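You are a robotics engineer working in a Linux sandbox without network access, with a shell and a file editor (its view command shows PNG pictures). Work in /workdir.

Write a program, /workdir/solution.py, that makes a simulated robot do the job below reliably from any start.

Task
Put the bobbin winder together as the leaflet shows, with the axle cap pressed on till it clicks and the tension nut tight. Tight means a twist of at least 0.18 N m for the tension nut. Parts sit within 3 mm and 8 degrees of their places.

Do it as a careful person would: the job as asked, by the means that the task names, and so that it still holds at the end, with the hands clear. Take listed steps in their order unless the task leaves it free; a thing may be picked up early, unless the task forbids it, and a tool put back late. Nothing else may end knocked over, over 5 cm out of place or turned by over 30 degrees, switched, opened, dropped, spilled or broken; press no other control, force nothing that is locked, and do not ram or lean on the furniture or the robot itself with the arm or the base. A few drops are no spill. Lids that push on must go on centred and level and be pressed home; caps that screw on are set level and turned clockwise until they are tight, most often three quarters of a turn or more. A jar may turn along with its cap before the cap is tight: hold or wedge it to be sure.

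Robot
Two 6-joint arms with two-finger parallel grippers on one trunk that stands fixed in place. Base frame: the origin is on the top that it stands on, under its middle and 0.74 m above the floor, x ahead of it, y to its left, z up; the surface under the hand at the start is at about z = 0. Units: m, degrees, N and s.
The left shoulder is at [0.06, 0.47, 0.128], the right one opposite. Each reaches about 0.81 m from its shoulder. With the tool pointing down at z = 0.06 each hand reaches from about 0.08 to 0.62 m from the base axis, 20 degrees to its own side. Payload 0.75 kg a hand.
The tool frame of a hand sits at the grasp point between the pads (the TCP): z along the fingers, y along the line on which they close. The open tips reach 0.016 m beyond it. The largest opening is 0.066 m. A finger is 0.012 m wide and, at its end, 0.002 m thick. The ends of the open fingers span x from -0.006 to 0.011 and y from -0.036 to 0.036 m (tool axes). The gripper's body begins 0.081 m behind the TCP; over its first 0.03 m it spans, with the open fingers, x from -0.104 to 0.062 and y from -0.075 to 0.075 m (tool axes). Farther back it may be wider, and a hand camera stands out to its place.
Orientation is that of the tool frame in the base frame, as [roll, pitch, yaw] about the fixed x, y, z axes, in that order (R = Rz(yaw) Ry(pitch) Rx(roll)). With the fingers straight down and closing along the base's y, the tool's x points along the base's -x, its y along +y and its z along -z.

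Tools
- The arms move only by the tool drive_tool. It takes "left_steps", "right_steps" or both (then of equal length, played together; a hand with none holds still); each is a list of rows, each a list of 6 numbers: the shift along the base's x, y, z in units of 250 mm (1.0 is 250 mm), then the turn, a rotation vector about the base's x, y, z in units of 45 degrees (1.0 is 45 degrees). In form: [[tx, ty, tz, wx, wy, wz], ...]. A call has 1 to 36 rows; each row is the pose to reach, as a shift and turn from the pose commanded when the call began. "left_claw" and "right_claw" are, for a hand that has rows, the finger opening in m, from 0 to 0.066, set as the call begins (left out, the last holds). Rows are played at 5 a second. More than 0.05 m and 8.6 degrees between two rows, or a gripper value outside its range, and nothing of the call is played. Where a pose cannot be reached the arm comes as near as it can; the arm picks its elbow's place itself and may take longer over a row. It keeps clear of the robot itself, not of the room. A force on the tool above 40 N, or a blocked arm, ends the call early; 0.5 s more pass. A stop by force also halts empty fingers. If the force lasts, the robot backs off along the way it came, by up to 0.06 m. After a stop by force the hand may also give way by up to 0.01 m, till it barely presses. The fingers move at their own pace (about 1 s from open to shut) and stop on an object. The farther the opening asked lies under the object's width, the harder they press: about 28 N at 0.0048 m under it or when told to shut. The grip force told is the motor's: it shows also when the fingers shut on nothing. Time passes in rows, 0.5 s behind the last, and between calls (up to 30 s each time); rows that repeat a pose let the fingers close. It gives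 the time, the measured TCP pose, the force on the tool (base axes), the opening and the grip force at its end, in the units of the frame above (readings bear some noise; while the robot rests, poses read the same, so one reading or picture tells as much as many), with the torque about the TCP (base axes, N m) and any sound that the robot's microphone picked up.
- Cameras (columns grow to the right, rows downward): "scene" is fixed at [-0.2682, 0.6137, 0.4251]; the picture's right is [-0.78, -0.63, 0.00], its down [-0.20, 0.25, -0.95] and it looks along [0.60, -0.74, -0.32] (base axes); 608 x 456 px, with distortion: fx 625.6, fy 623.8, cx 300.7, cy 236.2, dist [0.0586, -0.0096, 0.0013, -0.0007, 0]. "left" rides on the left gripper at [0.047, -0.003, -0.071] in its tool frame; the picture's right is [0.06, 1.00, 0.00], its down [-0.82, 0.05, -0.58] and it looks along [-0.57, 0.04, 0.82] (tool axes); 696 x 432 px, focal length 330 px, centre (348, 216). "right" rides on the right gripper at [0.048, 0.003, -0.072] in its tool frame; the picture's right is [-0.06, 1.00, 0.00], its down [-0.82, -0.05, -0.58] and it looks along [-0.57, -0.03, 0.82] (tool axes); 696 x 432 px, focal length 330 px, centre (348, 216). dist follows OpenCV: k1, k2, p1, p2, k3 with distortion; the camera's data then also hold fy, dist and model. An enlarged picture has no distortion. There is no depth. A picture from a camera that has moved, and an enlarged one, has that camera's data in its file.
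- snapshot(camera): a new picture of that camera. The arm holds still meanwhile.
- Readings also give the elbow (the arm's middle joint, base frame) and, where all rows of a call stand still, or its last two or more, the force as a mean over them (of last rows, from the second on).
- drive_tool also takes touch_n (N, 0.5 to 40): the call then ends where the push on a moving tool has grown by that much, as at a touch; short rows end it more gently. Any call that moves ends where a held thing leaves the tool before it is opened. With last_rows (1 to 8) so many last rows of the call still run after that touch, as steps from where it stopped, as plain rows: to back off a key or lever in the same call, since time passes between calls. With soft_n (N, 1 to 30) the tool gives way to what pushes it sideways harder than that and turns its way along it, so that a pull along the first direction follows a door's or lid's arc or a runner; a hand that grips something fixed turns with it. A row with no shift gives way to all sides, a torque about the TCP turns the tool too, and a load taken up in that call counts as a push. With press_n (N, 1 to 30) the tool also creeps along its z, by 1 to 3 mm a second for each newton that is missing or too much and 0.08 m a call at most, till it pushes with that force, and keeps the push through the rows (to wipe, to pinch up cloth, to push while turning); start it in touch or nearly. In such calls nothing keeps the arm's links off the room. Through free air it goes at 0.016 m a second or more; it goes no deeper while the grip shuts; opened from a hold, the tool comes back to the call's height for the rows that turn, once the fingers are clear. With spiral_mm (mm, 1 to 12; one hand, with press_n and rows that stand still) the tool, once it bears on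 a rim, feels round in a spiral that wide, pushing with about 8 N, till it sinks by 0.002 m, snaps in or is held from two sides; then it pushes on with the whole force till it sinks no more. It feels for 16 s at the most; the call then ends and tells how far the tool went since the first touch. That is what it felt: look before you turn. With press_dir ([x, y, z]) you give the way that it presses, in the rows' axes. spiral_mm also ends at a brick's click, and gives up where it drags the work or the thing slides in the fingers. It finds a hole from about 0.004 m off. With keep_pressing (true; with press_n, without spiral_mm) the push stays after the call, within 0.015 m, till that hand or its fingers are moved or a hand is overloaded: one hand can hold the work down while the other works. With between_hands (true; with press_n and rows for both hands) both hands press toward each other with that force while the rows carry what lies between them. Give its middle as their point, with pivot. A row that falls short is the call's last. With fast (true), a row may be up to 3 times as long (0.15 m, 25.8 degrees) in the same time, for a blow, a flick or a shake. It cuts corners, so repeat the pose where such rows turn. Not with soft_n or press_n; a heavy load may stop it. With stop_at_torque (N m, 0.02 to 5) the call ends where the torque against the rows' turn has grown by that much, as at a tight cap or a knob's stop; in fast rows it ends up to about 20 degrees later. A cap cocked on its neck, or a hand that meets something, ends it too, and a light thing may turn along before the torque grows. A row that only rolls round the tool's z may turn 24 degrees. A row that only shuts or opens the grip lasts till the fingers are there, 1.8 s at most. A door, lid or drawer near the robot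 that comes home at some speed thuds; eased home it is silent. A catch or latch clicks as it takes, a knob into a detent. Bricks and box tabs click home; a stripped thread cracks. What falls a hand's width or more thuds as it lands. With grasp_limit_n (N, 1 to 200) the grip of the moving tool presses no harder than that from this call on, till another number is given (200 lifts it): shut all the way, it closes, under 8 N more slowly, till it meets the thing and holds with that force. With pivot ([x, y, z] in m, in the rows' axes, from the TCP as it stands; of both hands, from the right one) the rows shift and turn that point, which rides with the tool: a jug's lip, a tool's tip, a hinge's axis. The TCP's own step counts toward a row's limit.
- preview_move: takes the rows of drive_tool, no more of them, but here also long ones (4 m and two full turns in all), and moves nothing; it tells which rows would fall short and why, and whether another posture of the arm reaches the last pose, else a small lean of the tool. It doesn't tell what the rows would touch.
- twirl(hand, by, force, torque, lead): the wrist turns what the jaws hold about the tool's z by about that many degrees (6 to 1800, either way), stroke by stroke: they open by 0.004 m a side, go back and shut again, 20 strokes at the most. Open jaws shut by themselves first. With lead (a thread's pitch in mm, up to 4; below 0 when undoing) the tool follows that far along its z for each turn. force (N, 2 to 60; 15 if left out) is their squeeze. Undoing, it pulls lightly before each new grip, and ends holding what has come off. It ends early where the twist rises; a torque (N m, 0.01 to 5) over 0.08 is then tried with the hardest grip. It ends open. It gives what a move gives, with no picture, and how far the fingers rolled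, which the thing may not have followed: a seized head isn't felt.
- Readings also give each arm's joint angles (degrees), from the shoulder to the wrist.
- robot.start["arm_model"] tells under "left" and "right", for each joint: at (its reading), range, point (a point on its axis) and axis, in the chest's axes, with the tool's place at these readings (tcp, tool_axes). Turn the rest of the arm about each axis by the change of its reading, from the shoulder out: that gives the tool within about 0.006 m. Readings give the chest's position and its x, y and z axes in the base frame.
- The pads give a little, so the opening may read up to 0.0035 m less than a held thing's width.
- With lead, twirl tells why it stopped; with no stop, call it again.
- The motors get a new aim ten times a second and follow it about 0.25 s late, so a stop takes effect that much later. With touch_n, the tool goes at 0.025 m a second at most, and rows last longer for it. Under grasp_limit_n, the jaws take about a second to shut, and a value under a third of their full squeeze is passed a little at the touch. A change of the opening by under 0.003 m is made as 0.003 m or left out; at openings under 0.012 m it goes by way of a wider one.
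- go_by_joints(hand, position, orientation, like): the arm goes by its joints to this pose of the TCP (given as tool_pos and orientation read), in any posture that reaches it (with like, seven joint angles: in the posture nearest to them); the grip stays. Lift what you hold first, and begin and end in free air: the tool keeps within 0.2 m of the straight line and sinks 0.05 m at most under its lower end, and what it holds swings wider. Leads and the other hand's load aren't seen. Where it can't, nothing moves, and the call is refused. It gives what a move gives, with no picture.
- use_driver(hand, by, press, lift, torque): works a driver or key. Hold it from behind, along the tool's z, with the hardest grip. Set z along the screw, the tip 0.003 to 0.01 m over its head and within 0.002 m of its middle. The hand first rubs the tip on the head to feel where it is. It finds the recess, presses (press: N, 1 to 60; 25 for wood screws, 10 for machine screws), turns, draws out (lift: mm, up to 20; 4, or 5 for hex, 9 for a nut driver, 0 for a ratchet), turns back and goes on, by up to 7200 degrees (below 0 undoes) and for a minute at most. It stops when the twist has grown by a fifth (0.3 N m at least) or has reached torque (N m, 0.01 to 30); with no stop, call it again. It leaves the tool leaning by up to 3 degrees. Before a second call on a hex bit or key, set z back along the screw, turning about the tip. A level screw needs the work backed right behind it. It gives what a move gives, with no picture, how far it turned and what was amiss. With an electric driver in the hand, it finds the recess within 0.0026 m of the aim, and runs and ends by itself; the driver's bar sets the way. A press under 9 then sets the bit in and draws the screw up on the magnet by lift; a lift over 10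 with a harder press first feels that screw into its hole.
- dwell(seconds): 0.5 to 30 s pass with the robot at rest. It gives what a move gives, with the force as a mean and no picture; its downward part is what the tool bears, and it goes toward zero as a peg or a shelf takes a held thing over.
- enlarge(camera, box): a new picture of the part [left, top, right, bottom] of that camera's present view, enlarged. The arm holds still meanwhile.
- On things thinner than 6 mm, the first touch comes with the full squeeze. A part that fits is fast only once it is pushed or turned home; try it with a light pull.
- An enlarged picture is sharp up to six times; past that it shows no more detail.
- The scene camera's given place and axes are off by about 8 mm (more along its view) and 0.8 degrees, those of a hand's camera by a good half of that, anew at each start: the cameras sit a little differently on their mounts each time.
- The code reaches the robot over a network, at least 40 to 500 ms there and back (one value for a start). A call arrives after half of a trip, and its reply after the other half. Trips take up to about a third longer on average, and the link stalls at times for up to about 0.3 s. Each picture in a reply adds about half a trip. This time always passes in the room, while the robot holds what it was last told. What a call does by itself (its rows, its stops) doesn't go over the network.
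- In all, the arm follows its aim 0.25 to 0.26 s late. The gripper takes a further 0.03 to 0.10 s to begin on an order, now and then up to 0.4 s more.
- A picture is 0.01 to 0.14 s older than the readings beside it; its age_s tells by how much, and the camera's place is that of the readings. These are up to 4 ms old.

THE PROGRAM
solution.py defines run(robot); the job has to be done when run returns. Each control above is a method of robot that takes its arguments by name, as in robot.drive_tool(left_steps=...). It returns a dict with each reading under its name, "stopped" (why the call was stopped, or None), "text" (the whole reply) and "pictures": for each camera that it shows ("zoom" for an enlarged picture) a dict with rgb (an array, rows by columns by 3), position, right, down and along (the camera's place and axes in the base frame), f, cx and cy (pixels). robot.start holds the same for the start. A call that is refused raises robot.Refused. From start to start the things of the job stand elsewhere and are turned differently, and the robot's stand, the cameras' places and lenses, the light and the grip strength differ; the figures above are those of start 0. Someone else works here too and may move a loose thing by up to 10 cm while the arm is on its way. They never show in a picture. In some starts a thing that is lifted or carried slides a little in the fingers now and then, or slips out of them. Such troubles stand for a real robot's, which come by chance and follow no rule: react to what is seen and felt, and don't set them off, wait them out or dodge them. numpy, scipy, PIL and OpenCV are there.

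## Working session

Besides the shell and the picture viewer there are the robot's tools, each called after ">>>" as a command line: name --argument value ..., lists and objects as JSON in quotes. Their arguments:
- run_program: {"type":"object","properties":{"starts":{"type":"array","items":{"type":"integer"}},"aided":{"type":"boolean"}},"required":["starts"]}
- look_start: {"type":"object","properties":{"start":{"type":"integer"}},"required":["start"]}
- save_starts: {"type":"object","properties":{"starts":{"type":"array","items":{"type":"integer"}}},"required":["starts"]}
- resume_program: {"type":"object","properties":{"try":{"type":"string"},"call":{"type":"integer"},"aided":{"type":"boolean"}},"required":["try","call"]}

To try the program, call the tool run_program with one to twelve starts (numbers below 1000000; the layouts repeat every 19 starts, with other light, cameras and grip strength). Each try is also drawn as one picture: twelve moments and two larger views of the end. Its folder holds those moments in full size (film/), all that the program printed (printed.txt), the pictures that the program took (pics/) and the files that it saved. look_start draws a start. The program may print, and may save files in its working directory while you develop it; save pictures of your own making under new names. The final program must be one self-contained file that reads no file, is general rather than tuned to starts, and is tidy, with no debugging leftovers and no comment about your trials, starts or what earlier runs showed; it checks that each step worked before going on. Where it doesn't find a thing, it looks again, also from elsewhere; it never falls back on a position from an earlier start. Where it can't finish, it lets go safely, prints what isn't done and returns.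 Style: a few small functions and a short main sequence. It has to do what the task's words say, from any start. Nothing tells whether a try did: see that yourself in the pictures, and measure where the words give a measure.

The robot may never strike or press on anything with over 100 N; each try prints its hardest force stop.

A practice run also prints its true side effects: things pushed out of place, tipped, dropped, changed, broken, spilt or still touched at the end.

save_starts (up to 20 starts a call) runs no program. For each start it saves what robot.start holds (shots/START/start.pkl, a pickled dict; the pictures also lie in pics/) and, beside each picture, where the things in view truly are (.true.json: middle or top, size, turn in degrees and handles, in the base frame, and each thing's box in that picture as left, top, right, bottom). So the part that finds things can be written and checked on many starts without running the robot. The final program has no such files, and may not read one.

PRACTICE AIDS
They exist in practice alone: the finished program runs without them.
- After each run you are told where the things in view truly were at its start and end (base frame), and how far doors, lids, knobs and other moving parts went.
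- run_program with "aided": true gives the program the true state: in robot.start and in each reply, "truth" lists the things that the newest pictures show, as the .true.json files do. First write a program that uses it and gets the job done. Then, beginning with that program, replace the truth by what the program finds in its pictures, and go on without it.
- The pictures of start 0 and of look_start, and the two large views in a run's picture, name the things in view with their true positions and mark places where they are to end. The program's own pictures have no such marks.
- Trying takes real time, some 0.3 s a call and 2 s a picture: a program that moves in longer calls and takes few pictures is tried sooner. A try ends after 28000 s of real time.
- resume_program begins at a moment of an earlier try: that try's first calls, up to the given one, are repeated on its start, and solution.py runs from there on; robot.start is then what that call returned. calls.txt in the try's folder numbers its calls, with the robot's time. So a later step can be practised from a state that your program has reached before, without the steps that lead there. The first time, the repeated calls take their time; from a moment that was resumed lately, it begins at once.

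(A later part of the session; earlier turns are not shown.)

View /workdir/runs/002_start1/pics/000_scene.png

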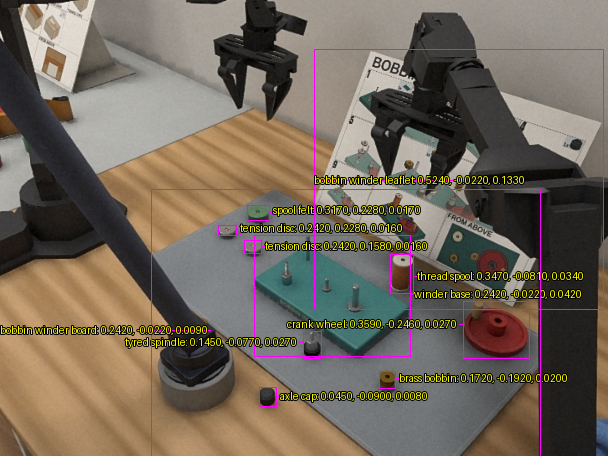

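```bash
cd /workdir; mkdir -p v; cat > mont.py <<'E'
import pickle, numpy as np, cv2, json
ims=[]
for s in range(19):
    d=pickle.load(open(f'shots/{s}/start.pkl','rb'))
    im=d['pictures']['scene']['rgb'][...,::-1].copy()
    print(s, im.shape, d['pictures']['left']['rgb'].shape, d['pictures']['left']['f'], d['pictures']['scene']['position'], d['left_tool_pos'], d['right_tool_pos'], d['arm_model']['left']['point'][1], d['chest position'])
    im=cv2.resize(im,(608,456))
    cv2.putText(im,str(s),(10,30),0,1,(0,255,255),2)
    ims.append(im)
ims.append(ims[0]*0)
for k in range(0,20,6):
    a=ims[k:k+6]
    while len(a)<6:a.append(ims[0]*0)
    cv2.imwrite(f'v/m{k//6}.png',np.vstack([np.hstack(a[:3]),np.hstack(a[3:])]))
for s in range(19):
    T={}
    for c in ['scene','left','right']:
        for t in json.load(open(f'shots/{s}/pics/000_{c}.true.json'))['things']:
            T[(t['name'],tuple(t.get('centre',[])))]=t
    print('==',s)
    for k,t in sorted(T.items()):
        print('   ',t['name'],t.get('centre'),t.get('size'),t.get('yaw'),t.get('tilt'),t.get('foot_top_z'))
E
python3 mont.py
```

```text
0 (456, 608, 3) (432, 696, 3) 330.1 [-0.2682  0.6137  0.4251] [0.3428, 0.0811, 0.2406] [0.3178, -0.1545, 0.2696] [0.06, 0.47, 0.0] [0.0001, 0.0, 0.1279]
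1 (456, 608, 3) (432, 696, 3) 330.1 [-0.2968 -0.5053  0.6814] [0.3398, 0.2437, 0.2216] [0.3427, -0.078, 0.2198] [0.06, 0.47, 0.0] [-0.0002, -0.0, 0.1281]
2 (456, 608, 3) (432, 696, 3) 330.1 [-0.2222 -0.3988  0.8443] [0.341, 0.0899, 0.2208] [0.3458, -0.2342, 0.223] [0.06, 0.47, 0.0] [0.0, -0.0001, 0.128]
3 (456, 608, 3) (432, 696, 3) 330.1 [ 0.0303 -0.2967  0.9416] [0.3057, 0.179, 0.2887] [0.345, -0.0681, 0.2193] [0.06, 0.47, 0.0] [-0.0, -0.0, 0.1279]
4 (456, 608, 3) (432, 696, 3) 330.1 [-0.6056  0.8784  1.2781] [0.2904, 0.2028, 0.2797] [0.2868, -0.0047, 0.2186] [0.06, 0.47, 0.0] [0.0002, -0.0002, 0.1279]
5 (456, 608, 3) (432, 696, 3) 330.1 [-0.5092  0.7577  0.7636] [0.3471, 0.0629, 0.2461] [0.3027, -0.1819, 0.2757] [0.06, 0.47, 0.0] [-0.0001, 0.0001, 0.1278]
6 (456, 608, 3) (432, 696, 3) 330.1 [-0.2949  0.4438  0.7129] [0.3444, 0.0731, 0.2196] [0.2831, -0.2127, 0.2994] [0.06, 0.47, 0.0] [0.0001, 0.0001, 0.128]
7 (456, 608, 3) (432, 696, 3) 330.1 [-0.0058 -0.2001  1.017 ] [0.3406, 0.0896, 0.2198] [0.3756, -0.2368, 0.2211] [0.06, 0.47, 0.0] [-0.0001, 0.0002, 0.1281]
8 (456, 608, 3) (432, 696, 3) 330.1 [-0.2252 -0.3273  0.8858] [0.2887, 0.2061, 0.2712] [0.33, -0.1207, 0.2215] [0.06, 0.47, 0.0] [-0.0001, -0.0001, 0.128]
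9 (456, 608, 3) (432, 696, 3) 330.1 [-0.2109  0.337   0.929 ] [0.2769, 0.3146, 0.3456] [0.3946, -0.4696, 0.2023] [0.06, 0.47, 0.0] [0.0, -0.0, 0.1278]
10 (456, 608, 3) (432, 696, 3) 330.1 [-0.0851  0.0019  0.6455] [0.3381, 0.1032, 0.2589] [0.3136, -0.1615, 0.2223] [0.06, 0.47, 0.0] [0.0001, -0.0002, 0.128]
11 (456, 608, 3) (432, 696, 3) 330.1 [-0.1966  0.3979  0.8672] [0.3673, 0.199, 0.2209] [0.3224, -0.1445, 0.2746] [0.06, 0.47, 0.0] [0.0001, -0.0001, 0.128]
12 (456, 608, 3) (432, 696, 3) 330.1 [0.0294 0.137  0.9926] [0.3693, 0.195, 0.222] [0.3372, -0.1007, 0.2211] [0.06, 0.47, 0.0] [-0.0001, 0.0001, 0.1281]
13 (456, 608, 3) (432, 696, 3) 330.1 [-0.2066 -0.419   0.7985] [0.3604, 0.2114, 0.2219] [0.3341, -0.1103, 0.2452] [0.06, 0.47, 0.0] [0.0001, -0.0, 0.1282]
14 (456, 608, 3) (432, 696, 3) 330.1 [-0.0279  0.4868  0.8698] [0.3653, 0.3192, 0.2233] [0.3428, -0.077, 0.2207] [0.06, 0.47, 0.0] [-0.0001, -0.0002, 0.128]
15 (456, 608, 3) (432, 696, 3) 330.1 [-0.224  -0.084   1.3207] [0.337, 0.248, 0.2607] [0.3503, -0.0316, 0.2203] [0.06, 0.47, 0.0] [-0.0, -0.0002, 0.1281]
16 (456, 608, 3) (432, 696, 3) 330.1 [-0.0127  0.8269  0.404 ] [0.317, 0.1555, 0.222] [0.3385, -0.0939, 0.2208] [0.06, 0.47, 0.0] [-0.0001, -0.0001, 0.128]
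17 (456, 608, 3) (432, 696, 3) 330.1 [-0.2404  0.4309  0.6931] [0.3645, 0.2032, 0.2208] [0.3322, -0.1164, 0.2204] [0.06, 0.47, 0.0] [-0.0002, 0.0001, 0.1281]
18 (456, 608, 3) (432, 696, 3) 330.1 [-0.2445  0.4989  0.6265] [0.3496, 0.2288, 0.2211] [0.3346, -0.1075, 0.2202] [0.06, 0.47, 0.0] [-0.0001, 0.0, 0.128]
== 0
    axle cap [0.129, -0.238, 0.014] [0.022, 0.022, 0.016] 19.0 0 [0.006, 0.022]
    blue toddler t-shirt [0.339, -0.506, 0.032] None None None None
    bobbin winder board [0.285, -0.029, 0.009] [0.6, 0.33, 0.018] -89.0 0 [0.0, 0.018]
    bobbin winder leaflet [0.578, -0.042, 0.133] [0.42, 0.193, 0.265] -88.0 0 [0.0, 0.265]
    brass bobbin [0.219, -0.2, 0.02] [0.02, 0.019, 0.012] -89.0 0 [0.014, 0.026]
    crank wheel [0.364, -0.224, 0.027] [0.09, 0.09, 0.042] -129.0 0 [0.006, 0.048]
    spool felt [0.355, 0.223, 0.017] [0.04, 0.038, 0.005] -89.0 0 [0.014, 0.019]
    tension disc [0.28, 0.221, 0.016] [0.03, 0.029, 0.004] -89.0 0 [0.014, 0.018]
    tension disc [0.281, 0.151, 0.016] [0.03, 0.029, 0.004] -89.0 0 [0.014, 0.018]
    tension nut [0.388, 0.303, 0.008] [0.026, 0.026, 0.015] 83.0 0 [0.0, 0.015]
    thread spool [0.401, 0.022, 0.034] [0.031, 0.029, 0.056] -130.0 0 [0.006, 0.062]
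    tyred spindle [0.268, -0.295, 0.027] [0.025, 0.025, 0.041] 55.0 0 [0.006, 0.047]
    winder base [0.233, -0.012, 0.042] [0.22, 0.125, 0.072] 132.0 0 [0.006, 0.078]
== 1
    axle cap [0.045, -0.09, 0.008] [0.022, 0.022, 0.016] 33.0 0 [0.0, 0.016]
    bobbin winder board [0.242, -0.022, 0.009] [0.6, 0.33, 0.018] -90.0 0 [0.0, 0.018]
    bobbin winder leaflet [0.524, -0.022, 0.133] [0.42, 0.193, 0.265] -89.0 0 [0.0, 0.265]
    brass bobbin [0.172, -0.192, 0.02] [0.02, 0.019, 0.012] -90.0 0 [0.014, 0.026]
    crank wheel [0.359, -0.246, 0.027] [0.09, 0.09, 0.042] 90.0 0 [0.006, 0.048]
    spool felt [0.317, 0.228, 0.017] [0.04, 0.038, 0.005] -90.0 0 [0.014, 0.019]
    tension disc [0.242, 0.158, 0.016] [0.03, 0.029, 0.004] -90.0 0 [0.014, 0.018]
    tension disc [0.242, 0.228, 0.016] [0.03, 0.029, 0.004] -90.0 0 [0.014, 0.018]
    thread spool [0.347, -0.081, 0.034] [0.031, 0.029, 0.056] 79.0 0 [0.006, 0.062]
    tyred spindle [0.145, -0.077, 0.027] [0.025, 0.025, 0.041] 100.0 0 [0.006, 0.047]
    winder base [0.242, -0.022, 0.042] [0.22, 0.125, 0.072] -90.0 0 [0.006, 0.078]
== 2
    axle cap [0.107, -0.347, 0.008] [0.022, 0.022, 0.016] 93.0 0 [0.0, 0.016]
    blue toddler t-shirt [0.289, -0.506, 0.032] None None None None
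    bobbin winder board [0.242, -0.022, 0.009] [0.6, 0.33, 0.018] -90.0 0 [0.0, 0.018]
    bobbin winder leaflet [0.523, 0.038, 0.133] [0.42, 0.193, 0.265] -91.0 0 [0.0, 0.265]
    brass bobbin [0.172, -0.192, 0.02] [0.02, 0.019, 0.012] -90.0 0 [0.014, 0.026]
    crank wheel [0.287, -0.232, 0.027] [0.09, 0.09, 0.042] -90.0 0 [0.006, 0.048]
    spool felt [0.317, 0.228, 0.017] [0.04, 0.038, 0.005] -90.0 0 [0.014, 0.019]
    tension disc [0.242, 0.158, 0.016] [0.03, 0.029, 0.004] -90.0 0 [0.014, 0.018]
    tension disc [0.242, 0.228, 0.016] [0.03, 0.029, 0.004] -90.0 0 [0.014, 0.018]
    tension nut [0.112, 0.108, 0.014] [0.026, 0.026, 0.015] -122.0 0 [0.006, 0.021]
    thread spool [0.329, 0.084, 0.034] [0.031, 0.029, 0.056] 60.0 0 [0.006, 0.062]
    tyred spindle [0.136, -0.029, 0.027] [0.025, 0.025, 0.041] 124.0 0 [0.006, 0.047]
    winder base [0.283, -0.104, 0.042] [0.22, 0.125, 0.072] -179.0 0 [0.006, 0.078]
== 3
    axle cap [0.197, -0.011, 0.014] [0.022, 0.022, 0.016] -30.0 0 [0.006, 0.022]
    bobbin winder board [0.292, -0.022, 0.009] [0.6, 0.33, 0.018] -90.0 0 [0.0, 0.018]
    bobbin winder leaflet [0.577, -0.017, 0.133] [0.42, 0.193, 0.265] -92.0 0 [0.0, 0.265]
    brass bobbin [0.222, -0.192, 0.02] [0.02, 0.019, 0.012] -90.0 0 [0.014, 0.026]
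    crank wheel [0.372, -0.238, 0.027] [0.09, 0.09, 0.042] -110.0 0 [0.006, 0.048]
    spool felt [0.367, 0.228, 0.017] [0.04, 0.038, 0.005] -90.0 0 [0.014, 0.019]
    tension disc [0.292, 0.158, 0.016] [0.03, 0.029, 0.004] -90.0 0 [0.014, 0.018]
    tension disc [0.292, 0.228, 0.016] [0.03, 0.029, 0.004] -90.0 0 [0.014, 0.018]
    tension nut [0.153, 0.124, 0.014] [0.026, 0.026, 0.015] -60.0 0 [0.006, 0.021]
    thread spool [0.426, 0.203, 0.034] [0.031, 0.029, 0.056] 70.0 0 [0.006, 0.062]
    tyred spindle [0.183, -0.088, 0.027] [0.025, 0.025, 0.041] -105.0 0 [0.006, 0.047]
    winder base [0.292, -0.022, 0.042] [0.22, 0.125, 0.072] -90.0 0 [0.006, 0.078]
== 4
    axle cap [0.07, -0.305, 0.008] [0.022, 0.022, 0.016] 125.0 0 [0.0, 0.016]
    bobbin winder board [0.242, 0.028, 0.009] [0.6, 0.33, 0.018] -90.0 0 [0.0, 0.018]
    bobbin winder leaflet [0.528, 0.091, 0.133] [0.42, 0.193, 0.265] -90.0 0 [0.0, 0.265]
    brass bobbin [0.172, -0.142, 0.02] [0.02, 0.019, 0.012] -90.0 0 [0.014, 0.026]
    crank wheel [0.279, -0.167, 0.027] [0.09, 0.09, 0.042] 150.0 0 [0.006, 0.048]
    spool felt [0.317, 0.278, 0.017] [0.04, 0.038, 0.005] -90.0 0 [0.014, 0.019]
    tension disc [0.242, 0.208, 0.016] [0.03, 0.029, 0.004] -90.0 0 [0.014, 0.018]
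    tension disc [0.242, 0.278, 0.016] [0.03, 0.029, 0.004] -90.0 0 [0.014, 0.018]
    tension nut [0.194, 0.308, 0.014] [0.026, 0.026, 0.015] 177.0 0 [0.006, 0.021]
    thread spool [0.39, 0.038, 0.034] [0.031, 0.029, 0.056] 95.0 0 [0.006, 0.062]
    tyred spindle [0.109, 0.071, 0.027] [0.025, 0.025, 0.041] 68.0 0 [0.006, 0.047]
    winder base [0.242, 0.028, 0.042] [0.22, 0.125, 0.072] -90.0 0 [0.006, 0.078]
== 5
    axle cap [0.09, -0.223, 0.008] [0.022, 0.022, 0.016] -30.0 0 [0.0, 0.016]
    blue toddler t-shirt [0.339, -0.556, 0.032] None None None None
    bobbin winder board [0.292, -0.072, 0.009] [0.6, 0.33, 0.018] -90.0 0 [0.0, 0.018]
    bobbin winder leaflet [0.578, -0.078, 0.133] [0.42, 0.193, 0.265] -90.0 0 [0.0, 0.265]
    brass bobbin [0.222, -0.242, 0.02] [0.02, 0.019, 0.012] -90.0 0 [0.014, 0.026]
    crank wheel [0.361, -0.259, 0.027] [0.09, 0.09, 0.042] 8.0 0 [0.006, 0.048]
    spool felt [0.367, 0.178, 0.017] [0.04, 0.038, 0.005] -90.0 0 [0.014, 0.019]
    tension disc [0.292, 0.108, 0.016] [0.03, 0.029, 0.004] -90.0 0 [0.014, 0.018]
    tension disc [0.292, 0.178, 0.016] [0.03, 0.029, 0.004] -90.0 0 [0.014, 0.018]
    tension nut [0.227, 0.263, 0.008] [0.026, 0.026, 0.015] -161.0 0 [0.0, 0.015]
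    thread spool [0.394, 0.01, 0.034] [0.031, 0.029, 0.056] 177.0 0 [0.006, 0.062]
    tyred spindle [0.141, -0.158, 0.027] [0.025, 0.025, 0.041] 177.0 0 [0.006, 0.047]
    winder base [0.297, -0.107, 0.042] [0.22, 0.125, 0.072] 177.0 0 [0.006, 0.078]
== 6
    axle cap [0.112, -0.317, 0.014] [0.022, 0.022, 0.016] 5.0 0 [0.006, 0.022]
    blue toddler t-shirt [0.289, -0.556, 0.032] None None None None
    bobbin winder board [0.243, -0.056, 0.009] [0.6, 0.33, 0.018] -90.0 0 [0.0, 0.018]
    bobbin winder leaflet [0.532, -0.004, 0.133] [0.42, 0.193, 0.265] -89.0 0 [0.0, 0.265]
    brass bobbin [0.173, -0.226, 0.02] [0.02, 0.019, 0.012] -90.0 0 [0.014, 0.026]
    crank wheel [0.275, -0.272, 0.027] [0.09, 0.09, 0.042] -112.0 0 [0.006, 0.048]
    spool felt [0.318, 0.194, 0.017] [0.04, 0.038, 0.005] -90.0 0 [0.014, 0.019]
    tension disc [0.243, 0.124, 0.016] [0.03, 0.029, 0.004] -90.0 0 [0.014, 0.018]
    tension disc [0.243, 0.194, 0.016] [0.03, 0.029, 0.004] -90.0 0 [0.014, 0.018]
    tension nut [0.386, 0.234, 0.014] [0.026, 0.026, 0.015] -49.0 0 [0.006, 0.021]
    thread spool [0.366, -0.009, 0.034] [0.031, 0.029, 0.056] 92.0 0 [0.006, 0.062]
    tyred spindle [0.118, -0.183, 0.027] [0.025, 0.025, 0.041] -38.0 0 [0.006, 0.047]
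    winder base [0.243, -0.056, 0.042] [0.22, 0.125, 0.072] -90.0 0 [0.006, 0.078]
== 7
    axle cap [0.183, -0.094, 0.014] [0.022, 0.022, 0.016] 99.0 0 [0.006, 0.022]
    blue toddler t-shirt [0.339, -0.556, 0.032] None None None None
    bobbin winder board [0.292, -0.072, 0.009] [0.6, 0.33, 0.018] -90.0 0 [0.0, 0.018]
    bobbin winder leaflet [0.579, -0.072, 0.133] [0.42, 0.193, 0.265] -89.0 0 [0.0, 0.265]
    brass bobbin [0.222, -0.242, 0.02] [0.02, 0.019, 0.012] -90.0 0 [0.014, 0.026]
    crank wheel [0.363, -0.283, 0.027] [0.09, 0.09, 0.042] 46.0 0 [0.006, 0.048]
    spool felt [0.367, 0.178, 0.017] [0.04, 0.038, 0.005] -90.0 0 [0.014, 0.019]
    tension disc [0.292, 0.108, 0.016] [0.03, 0.029, 0.004] -90.0 0 [0.014, 0.018]
    tension disc [0.292, 0.178, 0.016] [0.03, 0.029, 0.004] -90.0 0 [0.014, 0.018]
    tension nut [0.447, -0.048, 0.014] [0.026, 0.026, 0.015] -3.0 0 [0.006, 0.021]
    thread spool [0.416, -0.091, 0.034] [0.031, 0.029, 0.056] 83.0 0 [0.006, 0.062]
    tyred spindle [0.077, -0.25, 0.021] [0.025, 0.025, 0.041] -156.0 0 [0.0, 0.041]
    winder base [0.292, -0.072, 0.042] [0.22, 0.125, 0.072] -90.0 0 [0.006, 0.078]
== 8
    axle cap [0.086, -0.201, 0.014] [0.022, 0.022, 0.016] -171.0 0 [0.006, 0.022]
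    blue toddler t-shirt [0.289, -0.456, 0.032] None None None None
    bobbin winder board [0.236, 0.029, 0.009] [0.6, 0.33, 0.018] -88.0 0 [0.0, 0.018]
    bobbin winder leaflet [0.522, 0.028, 0.133] [0.42, 0.193, 0.265] -90.0 0 [0.0, 0.265]
    brass bobbin [0.172, -0.143, 0.02] [0.02, 0.019, 0.012] -88.0 0 [0.014, 0.026]
    crank wheel [0.341, -0.159, 0.027] [0.09, 0.09, 0.042] -89.0 0 [0.006, 0.048]
    spool felt [0.302, 0.282, 0.017] [0.04, 0.038, 0.005] -88.0 0 [0.014, 0.019]
    tension disc [0.227, 0.279, 0.016] [0.03, 0.029, 0.004] -88.0 0 [0.014, 0.018]
    tension disc [0.23, 0.209, 0.016] [0.03, 0.029, 0.004] -88.0 0 [0.014, 0.018]
    tension nut [0.399, 0.274, 0.011] [0.026, 0.026, 0.015] -22.0 42 [-0.006, 0.028]
    thread spool [0.184, 0.157, 0.034] [0.031, 0.029, 0.056] -75.0 0 [0.006, 0.062]
    tyred spindle [0.089, -0.266, 0.027] [0.025, 0.025, 0.041] 151.0 0 [0.006, 0.047]
    winder base [0.213, 0.019, 0.042] [0.22, 0.125, 0.072] 180.0 0 [0.006, 0.078]
== 9
    axle cap [0.098, -0.147, 0.014] [0.022, 0.022, 0.016] -129.0 0 [0.006, 0.022]
    blue toddler t-shirt [0.289, -0.456, 0.032] None None None None
    bobbin winder leaflet [0.535, 0.115, 0.133] [0.42, 0.193, 0.265] -90.0 0 [0.0, 0.265]
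    brass bobbin [0.168, -0.151, 0.02] [0.02, 0.019, 0.012] -89.0 0 [0.014, 0.026]
    crank wheel [0.339, -0.189, 0.027] [0.09, 0.09, 0.042] -70.0 0 [0.006, 0.048]
    spool felt [0.309, 0.271, 0.017] [0.04, 0.038, 0.005] -89.0 0 [0.014, 0.019]
    tension disc [0.234, 0.2, 0.016] [0.03, 0.029, 0.004] -89.0 0 [0.014, 0.018]
    tension disc [0.234, 0.27, 0.016] [0.03, 0.029, 0.004] -89.0 0 [0.014, 0.018]
    tension nut [0.163, 0.292, 0.014] [0.026, 0.026, 0.015] 15.0 0 [0.006, 0.021]
    thread spool [0.309, -0.091, 0.034] [0.031, 0.029, 0.056] -68.0 0 [0.006, 0.062]
    tyred spindle [0.088, -0.017, 0.027] [0.025, 0.025, 0.041] 143.0 0 [0.006, 0.047]
    winder base [0.256, 0.064, 0.042] [0.22, 0.125, 0.072] 18.0 0 [0.006, 0.078]
== 10
    axle cap [0.082, -0.215, 0.014] [0.022, 0.022, 0.016] -168.0 0 [0.006, 0.022]
    blue toddler t-shirt [0.289, -0.506, 0.032] None None None None
    bobbin winder board [0.242, -0.022, 0.009] [0.6, 0.33, 0.018] -90.0 0 [0.0, 0.018]
    bobbin winder leaflet [0.53, -0.002, 0.133] [0.42, 0.193, 0.265] -88.0 0 [0.0, 0.265]
    brass bobbin [0.172, -0.192, 0.02] [0.02, 0.019, 0.012] -90.0 0 [0.014, 0.026]
    crank wheel [0.33, -0.166, 0.027] [0.09, 0.09, 0.042] -90.0 0 [0.006, 0.048]
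    spool felt [0.317, 0.228, 0.017] [0.04, 0.038, 0.005] -90.0 0 [0.014, 0.019]
    tension disc [0.242, 0.158, 0.016] [0.03, 0.029, 0.004] -90.0 0 [0.014, 0.018]
    tension disc [0.242, 0.228, 0.016] [0.03, 0.029, 0.004] -90.0 0 [0.014, 0.018]
    tension nut [0.183, 0.316, 0.008] [0.026, 0.026, 0.015] 147.0 0 [0.0, 0.015]
    thread spool [0.383, 0.031, 0.034] [0.031, 0.029, 0.056] 10.0 0 [0.006, 0.062]
    tyred spindle [0.158, -0.306, 0.027] [0.025, 0.025, 0.041] 177.0 0 [0.006, 0.047]
    winder base [0.205, 0.015, 0.042] [0.22, 0.125, 0.072] -24.0 0 [0.006, 0.078]
== 11
    axle cap [0.104, -0.328, 0.008] [0.022, 0.022, 0.016] 105.0 0 [0.0, 0.016]
    blue toddler t-shirt [0.289, -0.456, 0.032] None None None None
    bobbin winder board [0.242, 0.028, 0.009] [0.6, 0.33, 0.018] -90.0 0 [0.0, 0.018]
    bobbin winder leaflet [0.526, 0.05, 0.133] [0.42, 0.193, 0.265] -91.0 0 [0.0, 0.265]
    brass bobbin [0.172, -0.142, 0.02] [0.02, 0.019, 0.012] -90.0 0 [0.014, 0.026]
    crank wheel [0.342, -0.187, 0.027] [0.09, 0.09, 0.042] -56.0 0 [0.006, 0.048]
    spool felt [0.317, 0.278, 0.017] [0.04, 0.038, 0.005] -90.0 0 [0.014, 0.019]
    tension disc [0.242, 0.208, 0.016] [0.03, 0.029, 0.004] -90.0 0 [0.014, 0.018]
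    tension disc [0.242, 0.278, 0.016] [0.03, 0.029, 0.004] -90.0 0 [0.014, 0.018]
    tension nut [0.266, 0.352, 0.008] [0.026, 0.026, 0.015] 102.0 0 [0.0, 0.015]
    thread spool [0.356, 0.106, 0.034] [0.031, 0.029, 0.056] -110.0 0 [0.006, 0.062]
    tyred spindle [0.089, -0.215, 0.027] [0.025, 0.025, 0.041] 106.0 0 [0.006, 0.047]
    winder base [0.242, 0.028, 0.042] [0.22, 0.125, 0.072] -90.0 0 [0.006, 0.078]
== 12
    axle cap [0.102, -0.049, 0.008] [0.022, 0.022, 0.016] -178.0 0 [0.0, 0.016]
    blue toddler t-shirt [0.389, -0.506, 0.032] None None None None
    bobbin winder board [0.342, -0.022, 0.009] [0.6, 0.33, 0.018] -90.0 0 [0.0, 0.018]
    bobbin winder leaflet [0.622, -0.022, 0.133] [0.42, 0.193, 0.265] -90.0 0 [0.0, 0.265]
    brass bobbin [0.272, -0.192, 0.02] [0.02, 0.019, 0.012] -90.0 0 [0.014, 0.026]
    crank wheel [0.431, -0.25, 0.027] [0.09, 0.09, 0.042] 161.0 0 [0.006, 0.048]
    spool felt [0.417, 0.228, 0.017] [0.04, 0.038, 0.005] -90.0 0 [0.014, 0.019]
    tension disc [0.342, 0.158, 0.016] [0.03, 0.029, 0.004] -90.0 0 [0.014, 0.018]
    tension disc [0.342, 0.228, 0.016] [0.03, 0.029, 0.004] -90.0 0 [0.014, 0.018]
    tension nut [0.288, 0.27, 0.014] [0.026, 0.026, 0.015] 64.0 0 [0.006, 0.021]
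    thread spool [0.48, 0.106, 0.034] [0.031, 0.029, 0.056] -169.0 0 [0.006, 0.062]
    tyred spindle [0.227, -0.25, 0.027] [0.025, 0.025, 0.041] 162.0 0 [0.006, 0.047]
    winder base [0.311, 0.035, 0.042] [0.22, 0.125, 0.072] 164.0 0 [0.006, 0.078]
== 13
    axle cap [0.041, -0.154, 0.008] [0.022, 0.022, 0.016] 153.0 0 [0.0, 0.016]
    bobbin winder board [0.292, -0.022, 0.009] [0.6, 0.33, 0.018] -90.0 0 [0.0, 0.018]
    bobbin winder leaflet [0.58, -0.01, 0.133] [0.42, 0.193, 0.265] -89.0 0 [0.0, 0.265]
    brass bobbin [0.222, -0.192, 0.02] [0.02, 0.019, 0.012] -90.0 0 [0.014, 0.026]
    crank wheel [0.362, -0.236, 0.027] [0.09, 0.09, 0.042] 143.0 0 [0.006, 0.048]
    spool felt [0.367, 0.228, 0.017] [0.04, 0.038, 0.005] -90.0 0 [0.014, 0.019]
    tension disc [0.292, 0.158, 0.016] [0.03, 0.029, 0.004] -90.0 0 [0.014, 0.018]
    tension disc [0.292, 0.228, 0.016] [0.03, 0.029, 0.004] -90.0 0 [0.014, 0.018]
    tension nut [0.213, 0.099, 0.014] [0.026, 0.026, 0.015] -1.0 0 [0.006, 0.021]
    thread spool [0.399, 0.047, 0.034] [0.031, 0.029, 0.056] -63.0 0 [0.006, 0.062]
    tyred spindle [0.146, -0.187, 0.027] [0.025, 0.025, 0.041] -166.0 0 [0.006, 0.047]
    winder base [0.232, -0.002, 0.042] [0.22, 0.125, 0.072] 179.0 0 [0.006, 0.078]
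== 14
    axle cap [0.25, -0.016, 0.014] [0.022, 0.022, 0.016] -143.0 0 [0.006, 0.022]
    blue toddler t-shirt [0.389, -0.456, 0.032] None None None None
    bobbin winder board [0.342, 0.028, 0.009] [0.6, 0.33, 0.018] -90.0 0 [0.0, 0.018]
    bobbin winder leaflet [0.622, 0.028, 0.133] [0.42, 0.193, 0.265] -90.0 0 [0.0, 0.265]
    brass bobbin [0.272, -0.142, 0.02] [0.02, 0.019, 0.012] -90.0 0 [0.014, 0.026]
    crank wheel [0.412, -0.183, 0.027] [0.09, 0.09, 0.042] -131.0 0 [0.006, 0.048]
    spool felt [0.417, 0.278, 0.017] [0.04, 0.038, 0.005] -90.0 0 [0.014, 0.019]
    tension disc [0.342, 0.208, 0.016] [0.03, 0.029, 0.004] -90.0 0 [0.014, 0.018]
    tension disc [0.342, 0.278, 0.016] [0.03, 0.029, 0.004] -90.0 0 [0.014, 0.018]
    tension nut [0.243, 0.097, 0.014] [0.026, 0.026, 0.015] -53.0 0 [0.006, 0.021]
    thread spool [0.298, 0.135, 0.034] [0.031, 0.029, 0.056] -21.0 0 [0.006, 0.062]
    tyred spindle [0.161, -0.105, 0.021] [0.025, 0.025, 0.041] 116.0 0 [0.0, 0.041]
    winder base [0.415, 0.042, 0.042] [0.22, 0.125, 0.072] 83.0 0 [0.006, 0.078]
== 15
    axle cap [0.196, -0.255, 0.014] [0.022, 0.022, 0.016] 159.0 0 [0.006, 0.022]
    bobbin winder board [0.286, 0.024, 0.009] [0.6, 0.33, 0.018] -89.0 0 [0.0, 0.018]
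    bobbin winder leaflet [0.581, -0.037, 0.133] [0.42, 0.193, 0.265] -89.0 0 [0.0, 0.265]
    brass bobbin [0.219, -0.148, 0.02] [0.02, 0.019, 0.012] -89.0 0 [0.014, 0.026]
    crank wheel [0.32, -0.171, 0.027] [0.09, 0.09, 0.042] 11.0 0 [0.006, 0.048]
    spool felt [0.356, 0.275, 0.017] [0.04, 0.038, 0.005] -89.0 0 [0.014, 0.019]
    tension disc [0.281, 0.274, 0.016] [0.03, 0.029, 0.004] -89.0 0 [0.014, 0.018]
    tension disc [0.282, 0.204, 0.016] [0.03, 0.029, 0.004] -89.0 0 [0.014, 0.018]
    tension nut [0.445, 0.299, 0.014] [0.026, 0.026, 0.015] 172.0 0 [0.006, 0.021]
    thread spool [0.413, 0.049, 0.034] [0.031, 0.029, 0.056] -24.0 0 [0.006, 0.062]
    tyred spindle [0.141, -0.088, 0.027] [0.025, 0.025, 0.041] 145.0 0 [0.006, 0.047]
    winder base [0.258, 0.064, 0.042] [0.22, 0.125, 0.072] 168.0 0 [0.006, 0.078]
== 16
    axle cap [0.126, -0.287, 0.014] [0.022, 0.022, 0.016] -155.0 0 [0.006, 0.022]
    bobbin winder board [0.242, -0.022, 0.009] [0.6, 0.33, 0.018] -90.0 0 [0.0, 0.018]
    bobbin winder leaflet [0.522, -0.022, 0.133] [0.42, 0.193, 0.265] -90.0 0 [0.0, 0.265]
    crank wheel [0.295, -0.21, 0.027] [0.09, 0.09, 0.042] -177.0 0 [0.006, 0.048]
    spool felt [0.317, 0.228, 0.017] [0.04, 0.038, 0.005] -90.0 0 [0.014, 0.019]
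    tension disc [0.242, 0.158, 0.016] [0.03, 0.029, 0.004] -90.0 0 [0.014, 0.018]
    tension disc [0.242, 0.228, 0.016] [0.03, 0.029, 0.004] -90.0 0 [0.014, 0.018]
    tension nut [0.385, 0.307, 0.008] [0.026, 0.026, 0.015] -35.0 0 [0.0, 0.015]
    thread spool [0.173, 0.155, 0.034] [0.031, 0.029, 0.056] 108.0 0 [0.006, 0.062]
    winder base [0.284, -0.018, 0.042] [0.22, 0.125, 0.072] 4.0 0 [0.006, 0.078]
== 17
    axle cap [0.196, -0.042, 0.014] [0.022, 0.022, 0.016] -9.0 0 [0.006, 0.022]
    bobbin winder board [0.292, -0.072, 0.009] [0.6, 0.33, 0.018] -90.0 0 [0.0, 0.018]
    bobbin winder leaflet [0.579, -0.096, 0.133] [0.42, 0.193, 0.265] -89.0 0 [0.0, 0.265]
    brass bobbin [0.222, -0.242, 0.02] [0.02, 0.019, 0.012] -90.0 0 [0.014, 0.026]
    crank wheel [0.363, -0.245, 0.027] [0.09, 0.09, 0.042] 94.0 0 [0.006, 0.048]
    spool felt [0.367, 0.178, 0.017] [0.04, 0.038, 0.005] -90.0 0 [0.014, 0.019]
    tension disc [0.292, 0.108, 0.016] [0.03, 0.029, 0.004] -90.0 0 [0.014, 0.018]
    tension disc [0.292, 0.178, 0.016] [0.03, 0.029, 0.004] -90.0 0 [0.014, 0.018]
    tension nut [0.269, 0.225, 0.014] [0.026, 0.026, 0.015] -98.0 0 [0.006, 0.021]
    thread spool [0.419, -0.048, 0.034] [0.031, 0.029, 0.056] 59.0 0 [0.006, 0.062]
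    tyred spindle [0.195, -0.085, 0.027] [0.025, 0.025, 0.041] -158.0 0 [0.006, 0.047]
    winder base [0.292, -0.072, 0.042] [0.22, 0.125, 0.072] -90.0 0 [0.006, 0.078]
== 18
    axle cap [0.109, -0.104, 0.008] [0.022, 0.022, 0.016] 63.0 0 [0.0, 0.016]
    blue toddler t-shirt [0.339, -0.456, 0.032] None None None None
    bobbin winder board [0.292, 0.028, 0.009] [0.6, 0.33, 0.018] -90.0 0 [0.0, 0.018]
    bobbin winder leaflet [0.576, 0.034, 0.133] [0.42, 0.193, 0.265] -89.0 0 [0.0, 0.265]
    brass bobbin [0.222, -0.142, 0.02] [0.02, 0.019, 0.012] -90.0 0 [0.014, 0.026]
    crank wheel [0.364, -0.164, 0.027] [0.09, 0.09, 0.042] 74.0 0 [0.006, 0.048]
    spool felt [0.367, 0.278, 0.017] [0.04, 0.038, 0.005] -90.0 0 [0.014, 0.019]
    tension disc [0.292, 0.208, 0.016] [0.03, 0.029, 0.004] -90.0 0 [0.014, 0.018]
    tension disc [0.292, 0.278, 0.016] [0.03, 0.029, 0.004] -90.0 0 [0.014, 0.018]
    tension nut [0.14, 0.142, 0.014] [0.026, 0.026, 0.015] 7.0 0 [0.006, 0.021]
    thread spool [0.417, 0.156, 0.034] [0.031, 0.029, 0.056] 148.0 0 [0.006, 0.062]
    tyred spindle [0.236, -0.212, 0.027] [0.025, 0.025, 0.041] 105.0 0 [0.006, 0.047]
    winder base [0.292, 0.028, 0.042] [0.22, 0.125, 0.072] -90.0 0 [0.006, 0.078]
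```

View /workdir/v/m0.png

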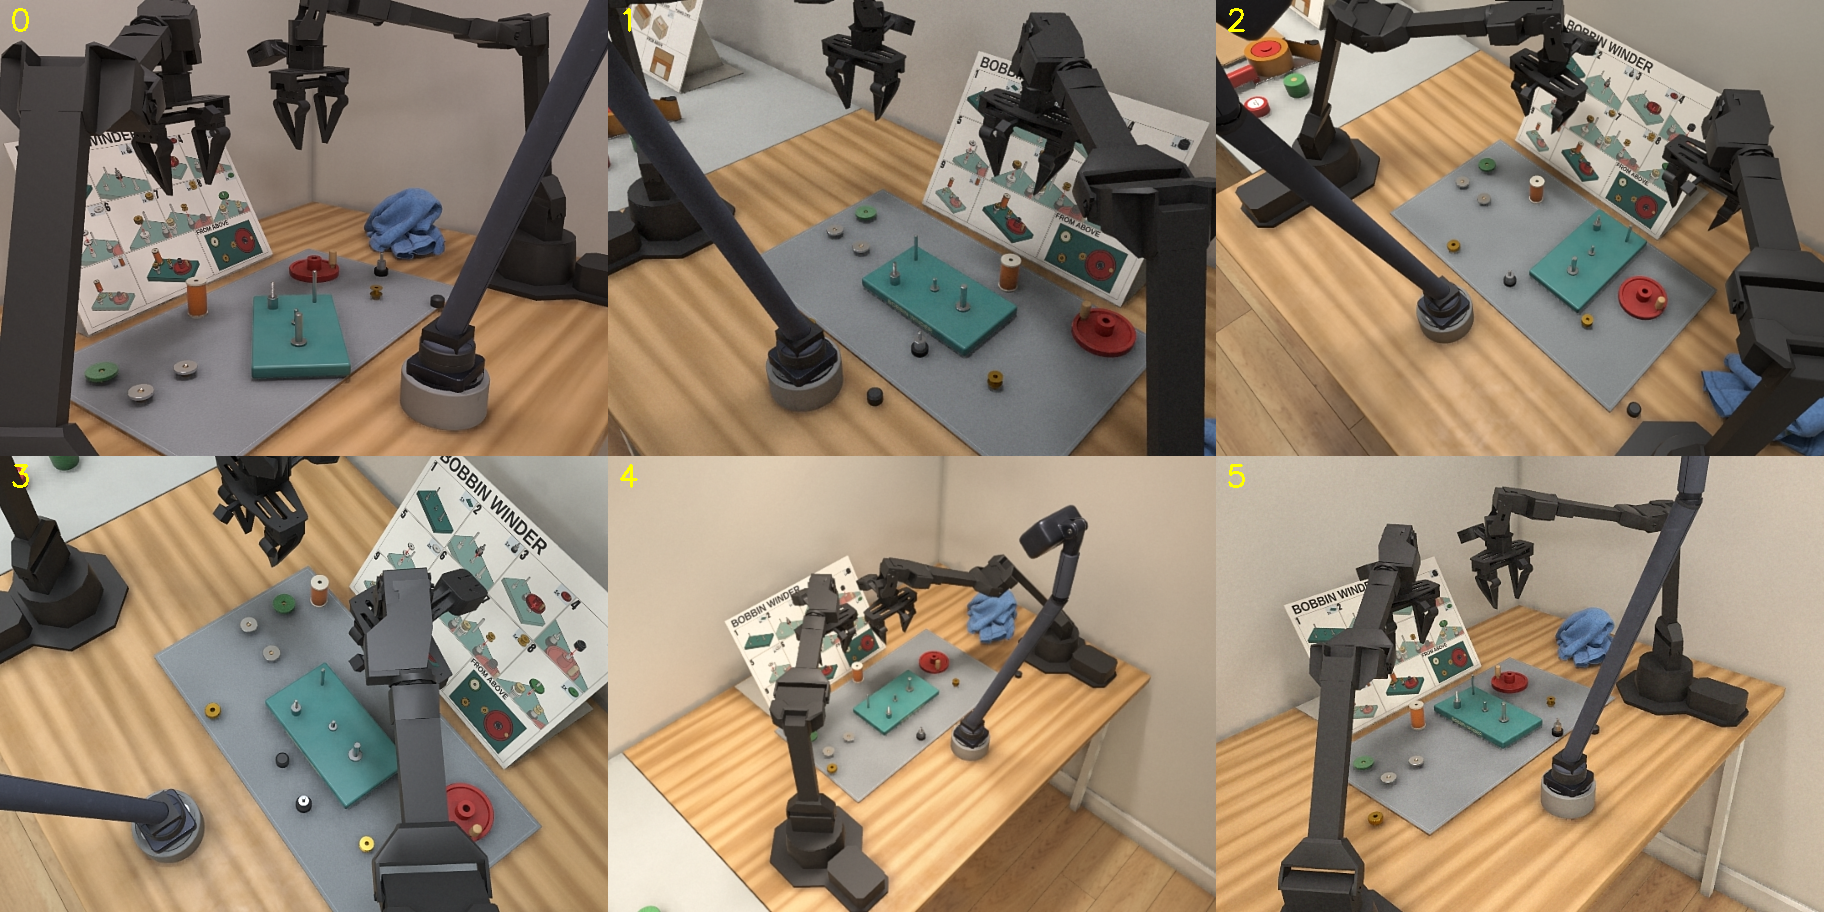

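View /workdir/v/m1.png

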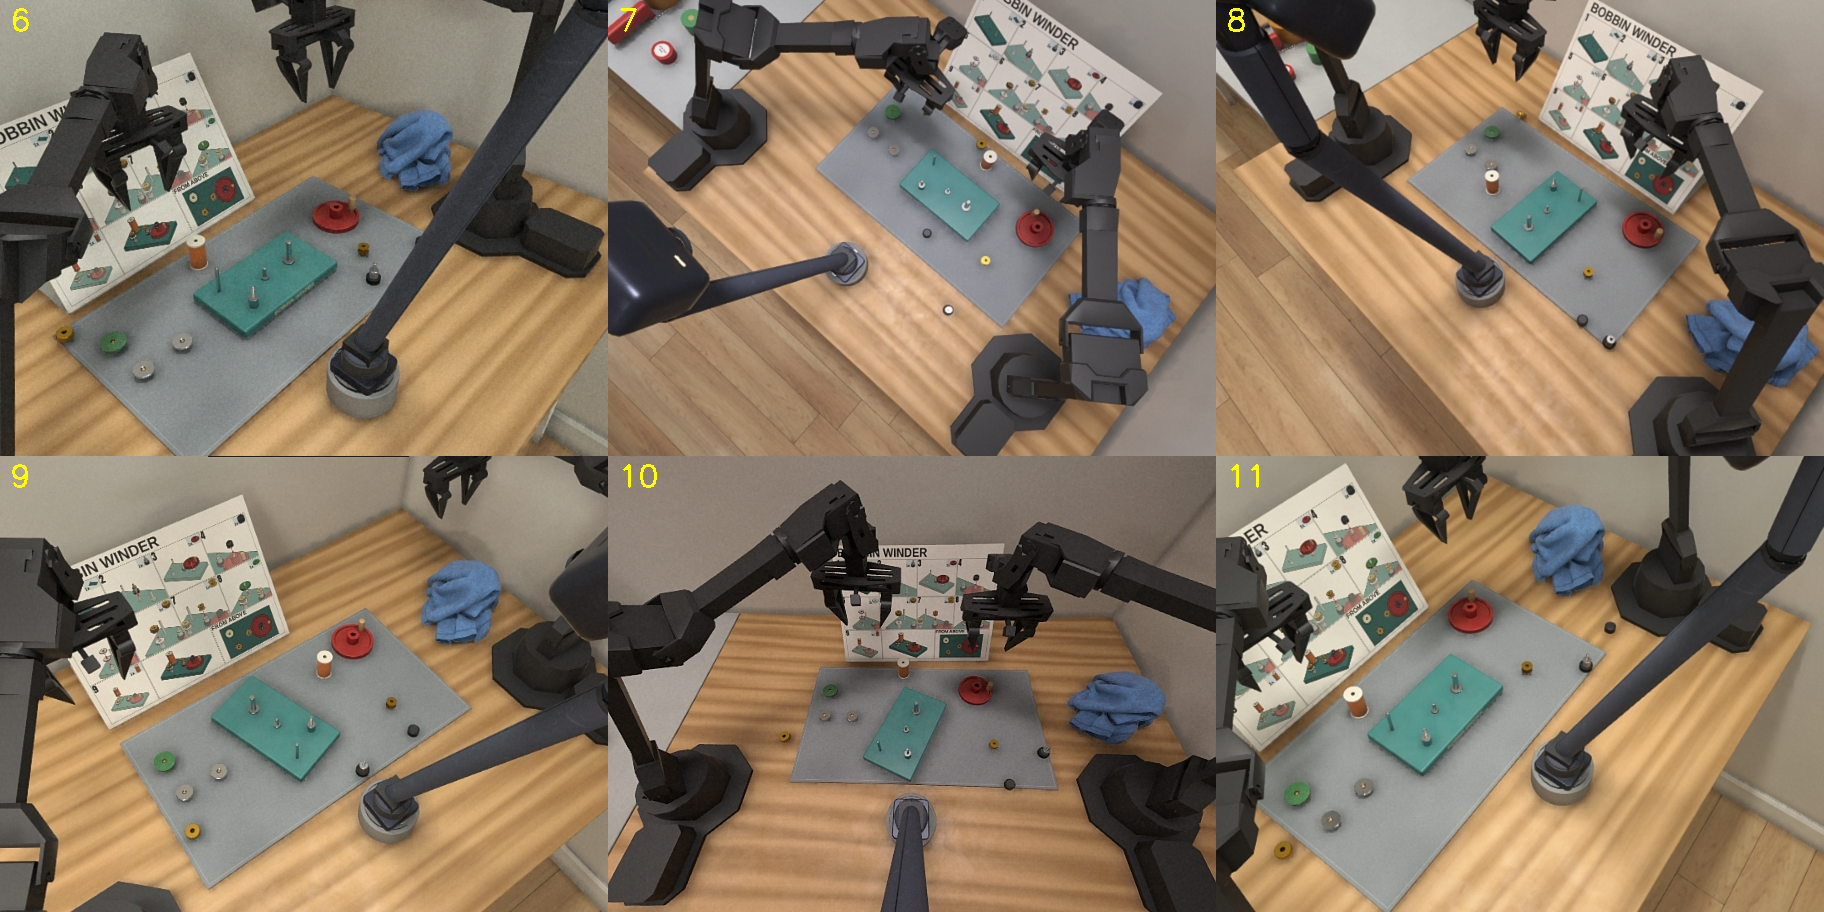

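View /workdir/v/m2.png

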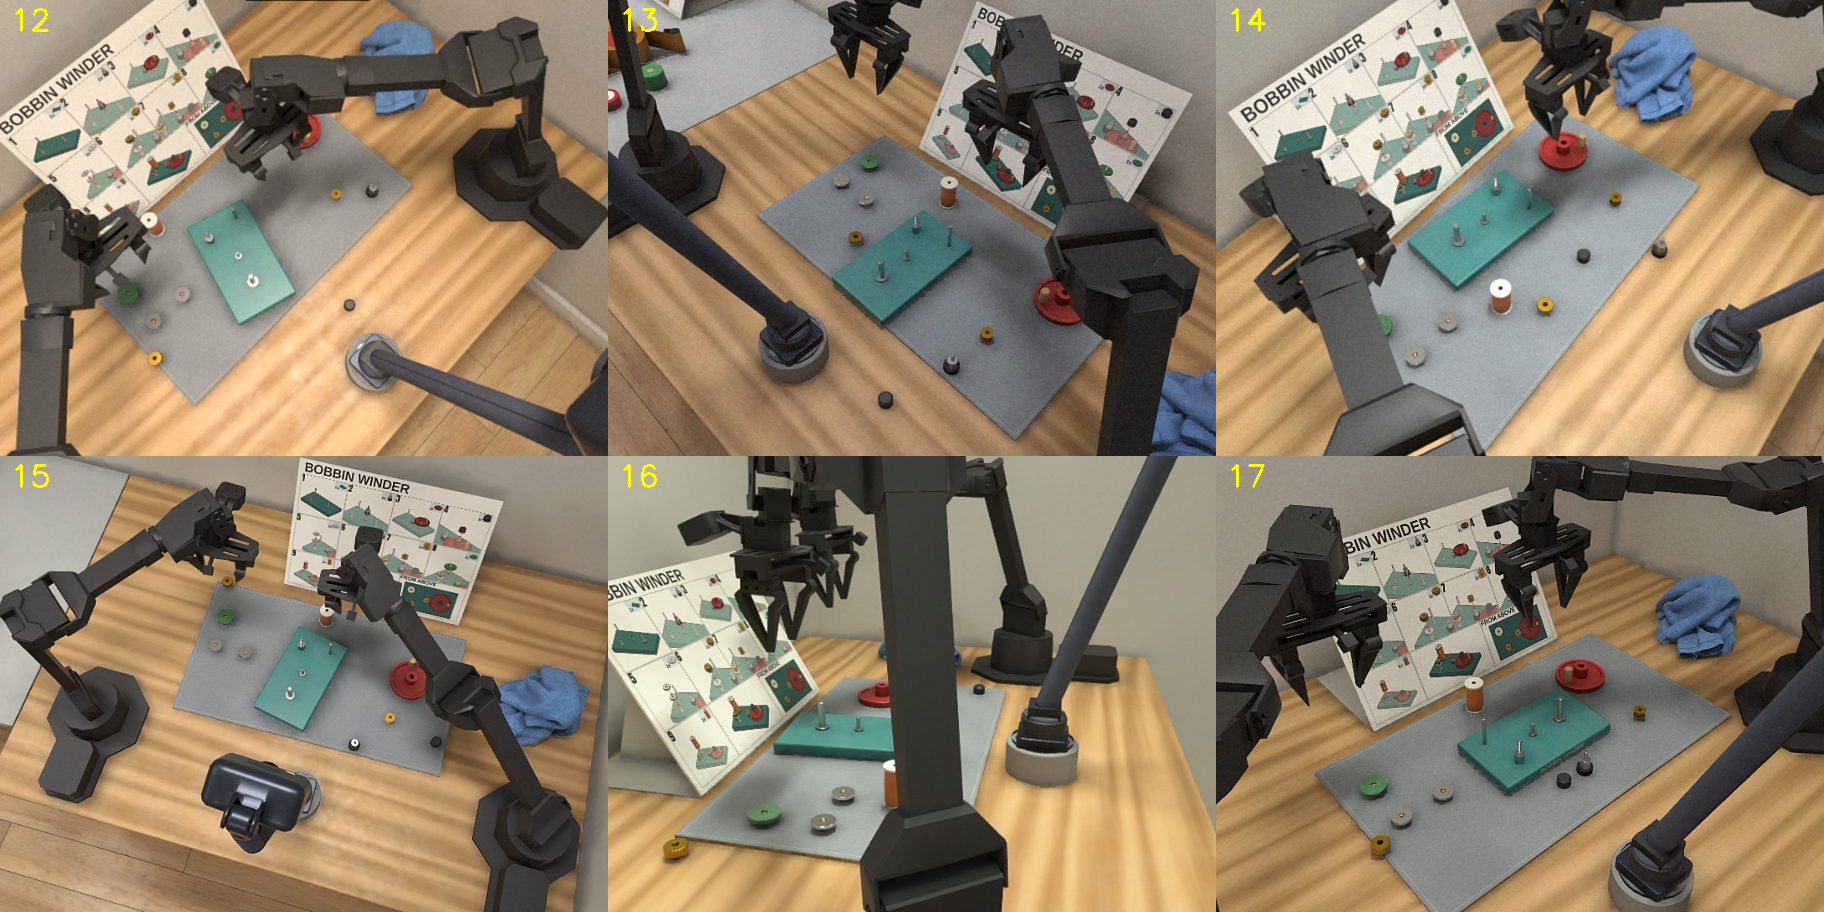

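```bash
cd /workdir; cat > solution.py <<'E'
import numpy as np, cv2
def run(robot):
    r=robot.start
    n=8
    L=np.array([0.2,0.35,0.25])-r['left_tool_pos']; R=np.array([0.2,-0.35,0.25])-r['right_tool_pos']
    r=robot.drive_tool(left_steps=[list(L*(i+1)/n/0.25)+[0,0,0] for i in range(n)],right_steps=[list(R*(i+1)/n/0.25)+[0,0,0] for i in range(n)])
    print(r['text']); print(r.keys()); print(list(r['pictures']))
    r=robot.snapshot(camera='scene'); print(r['text'])
    for box in ([225,80,385,200],[225,80,305,150],[300,80,385,150],[225,140,305,210],[300,140,385,210],[250,225,350,325]):
        r=robot.enlarge(camera='scene',box=box); print(r['text'], r['pictures']['zoom']['rgb'].shape)
E
```

```text
(no output)
```

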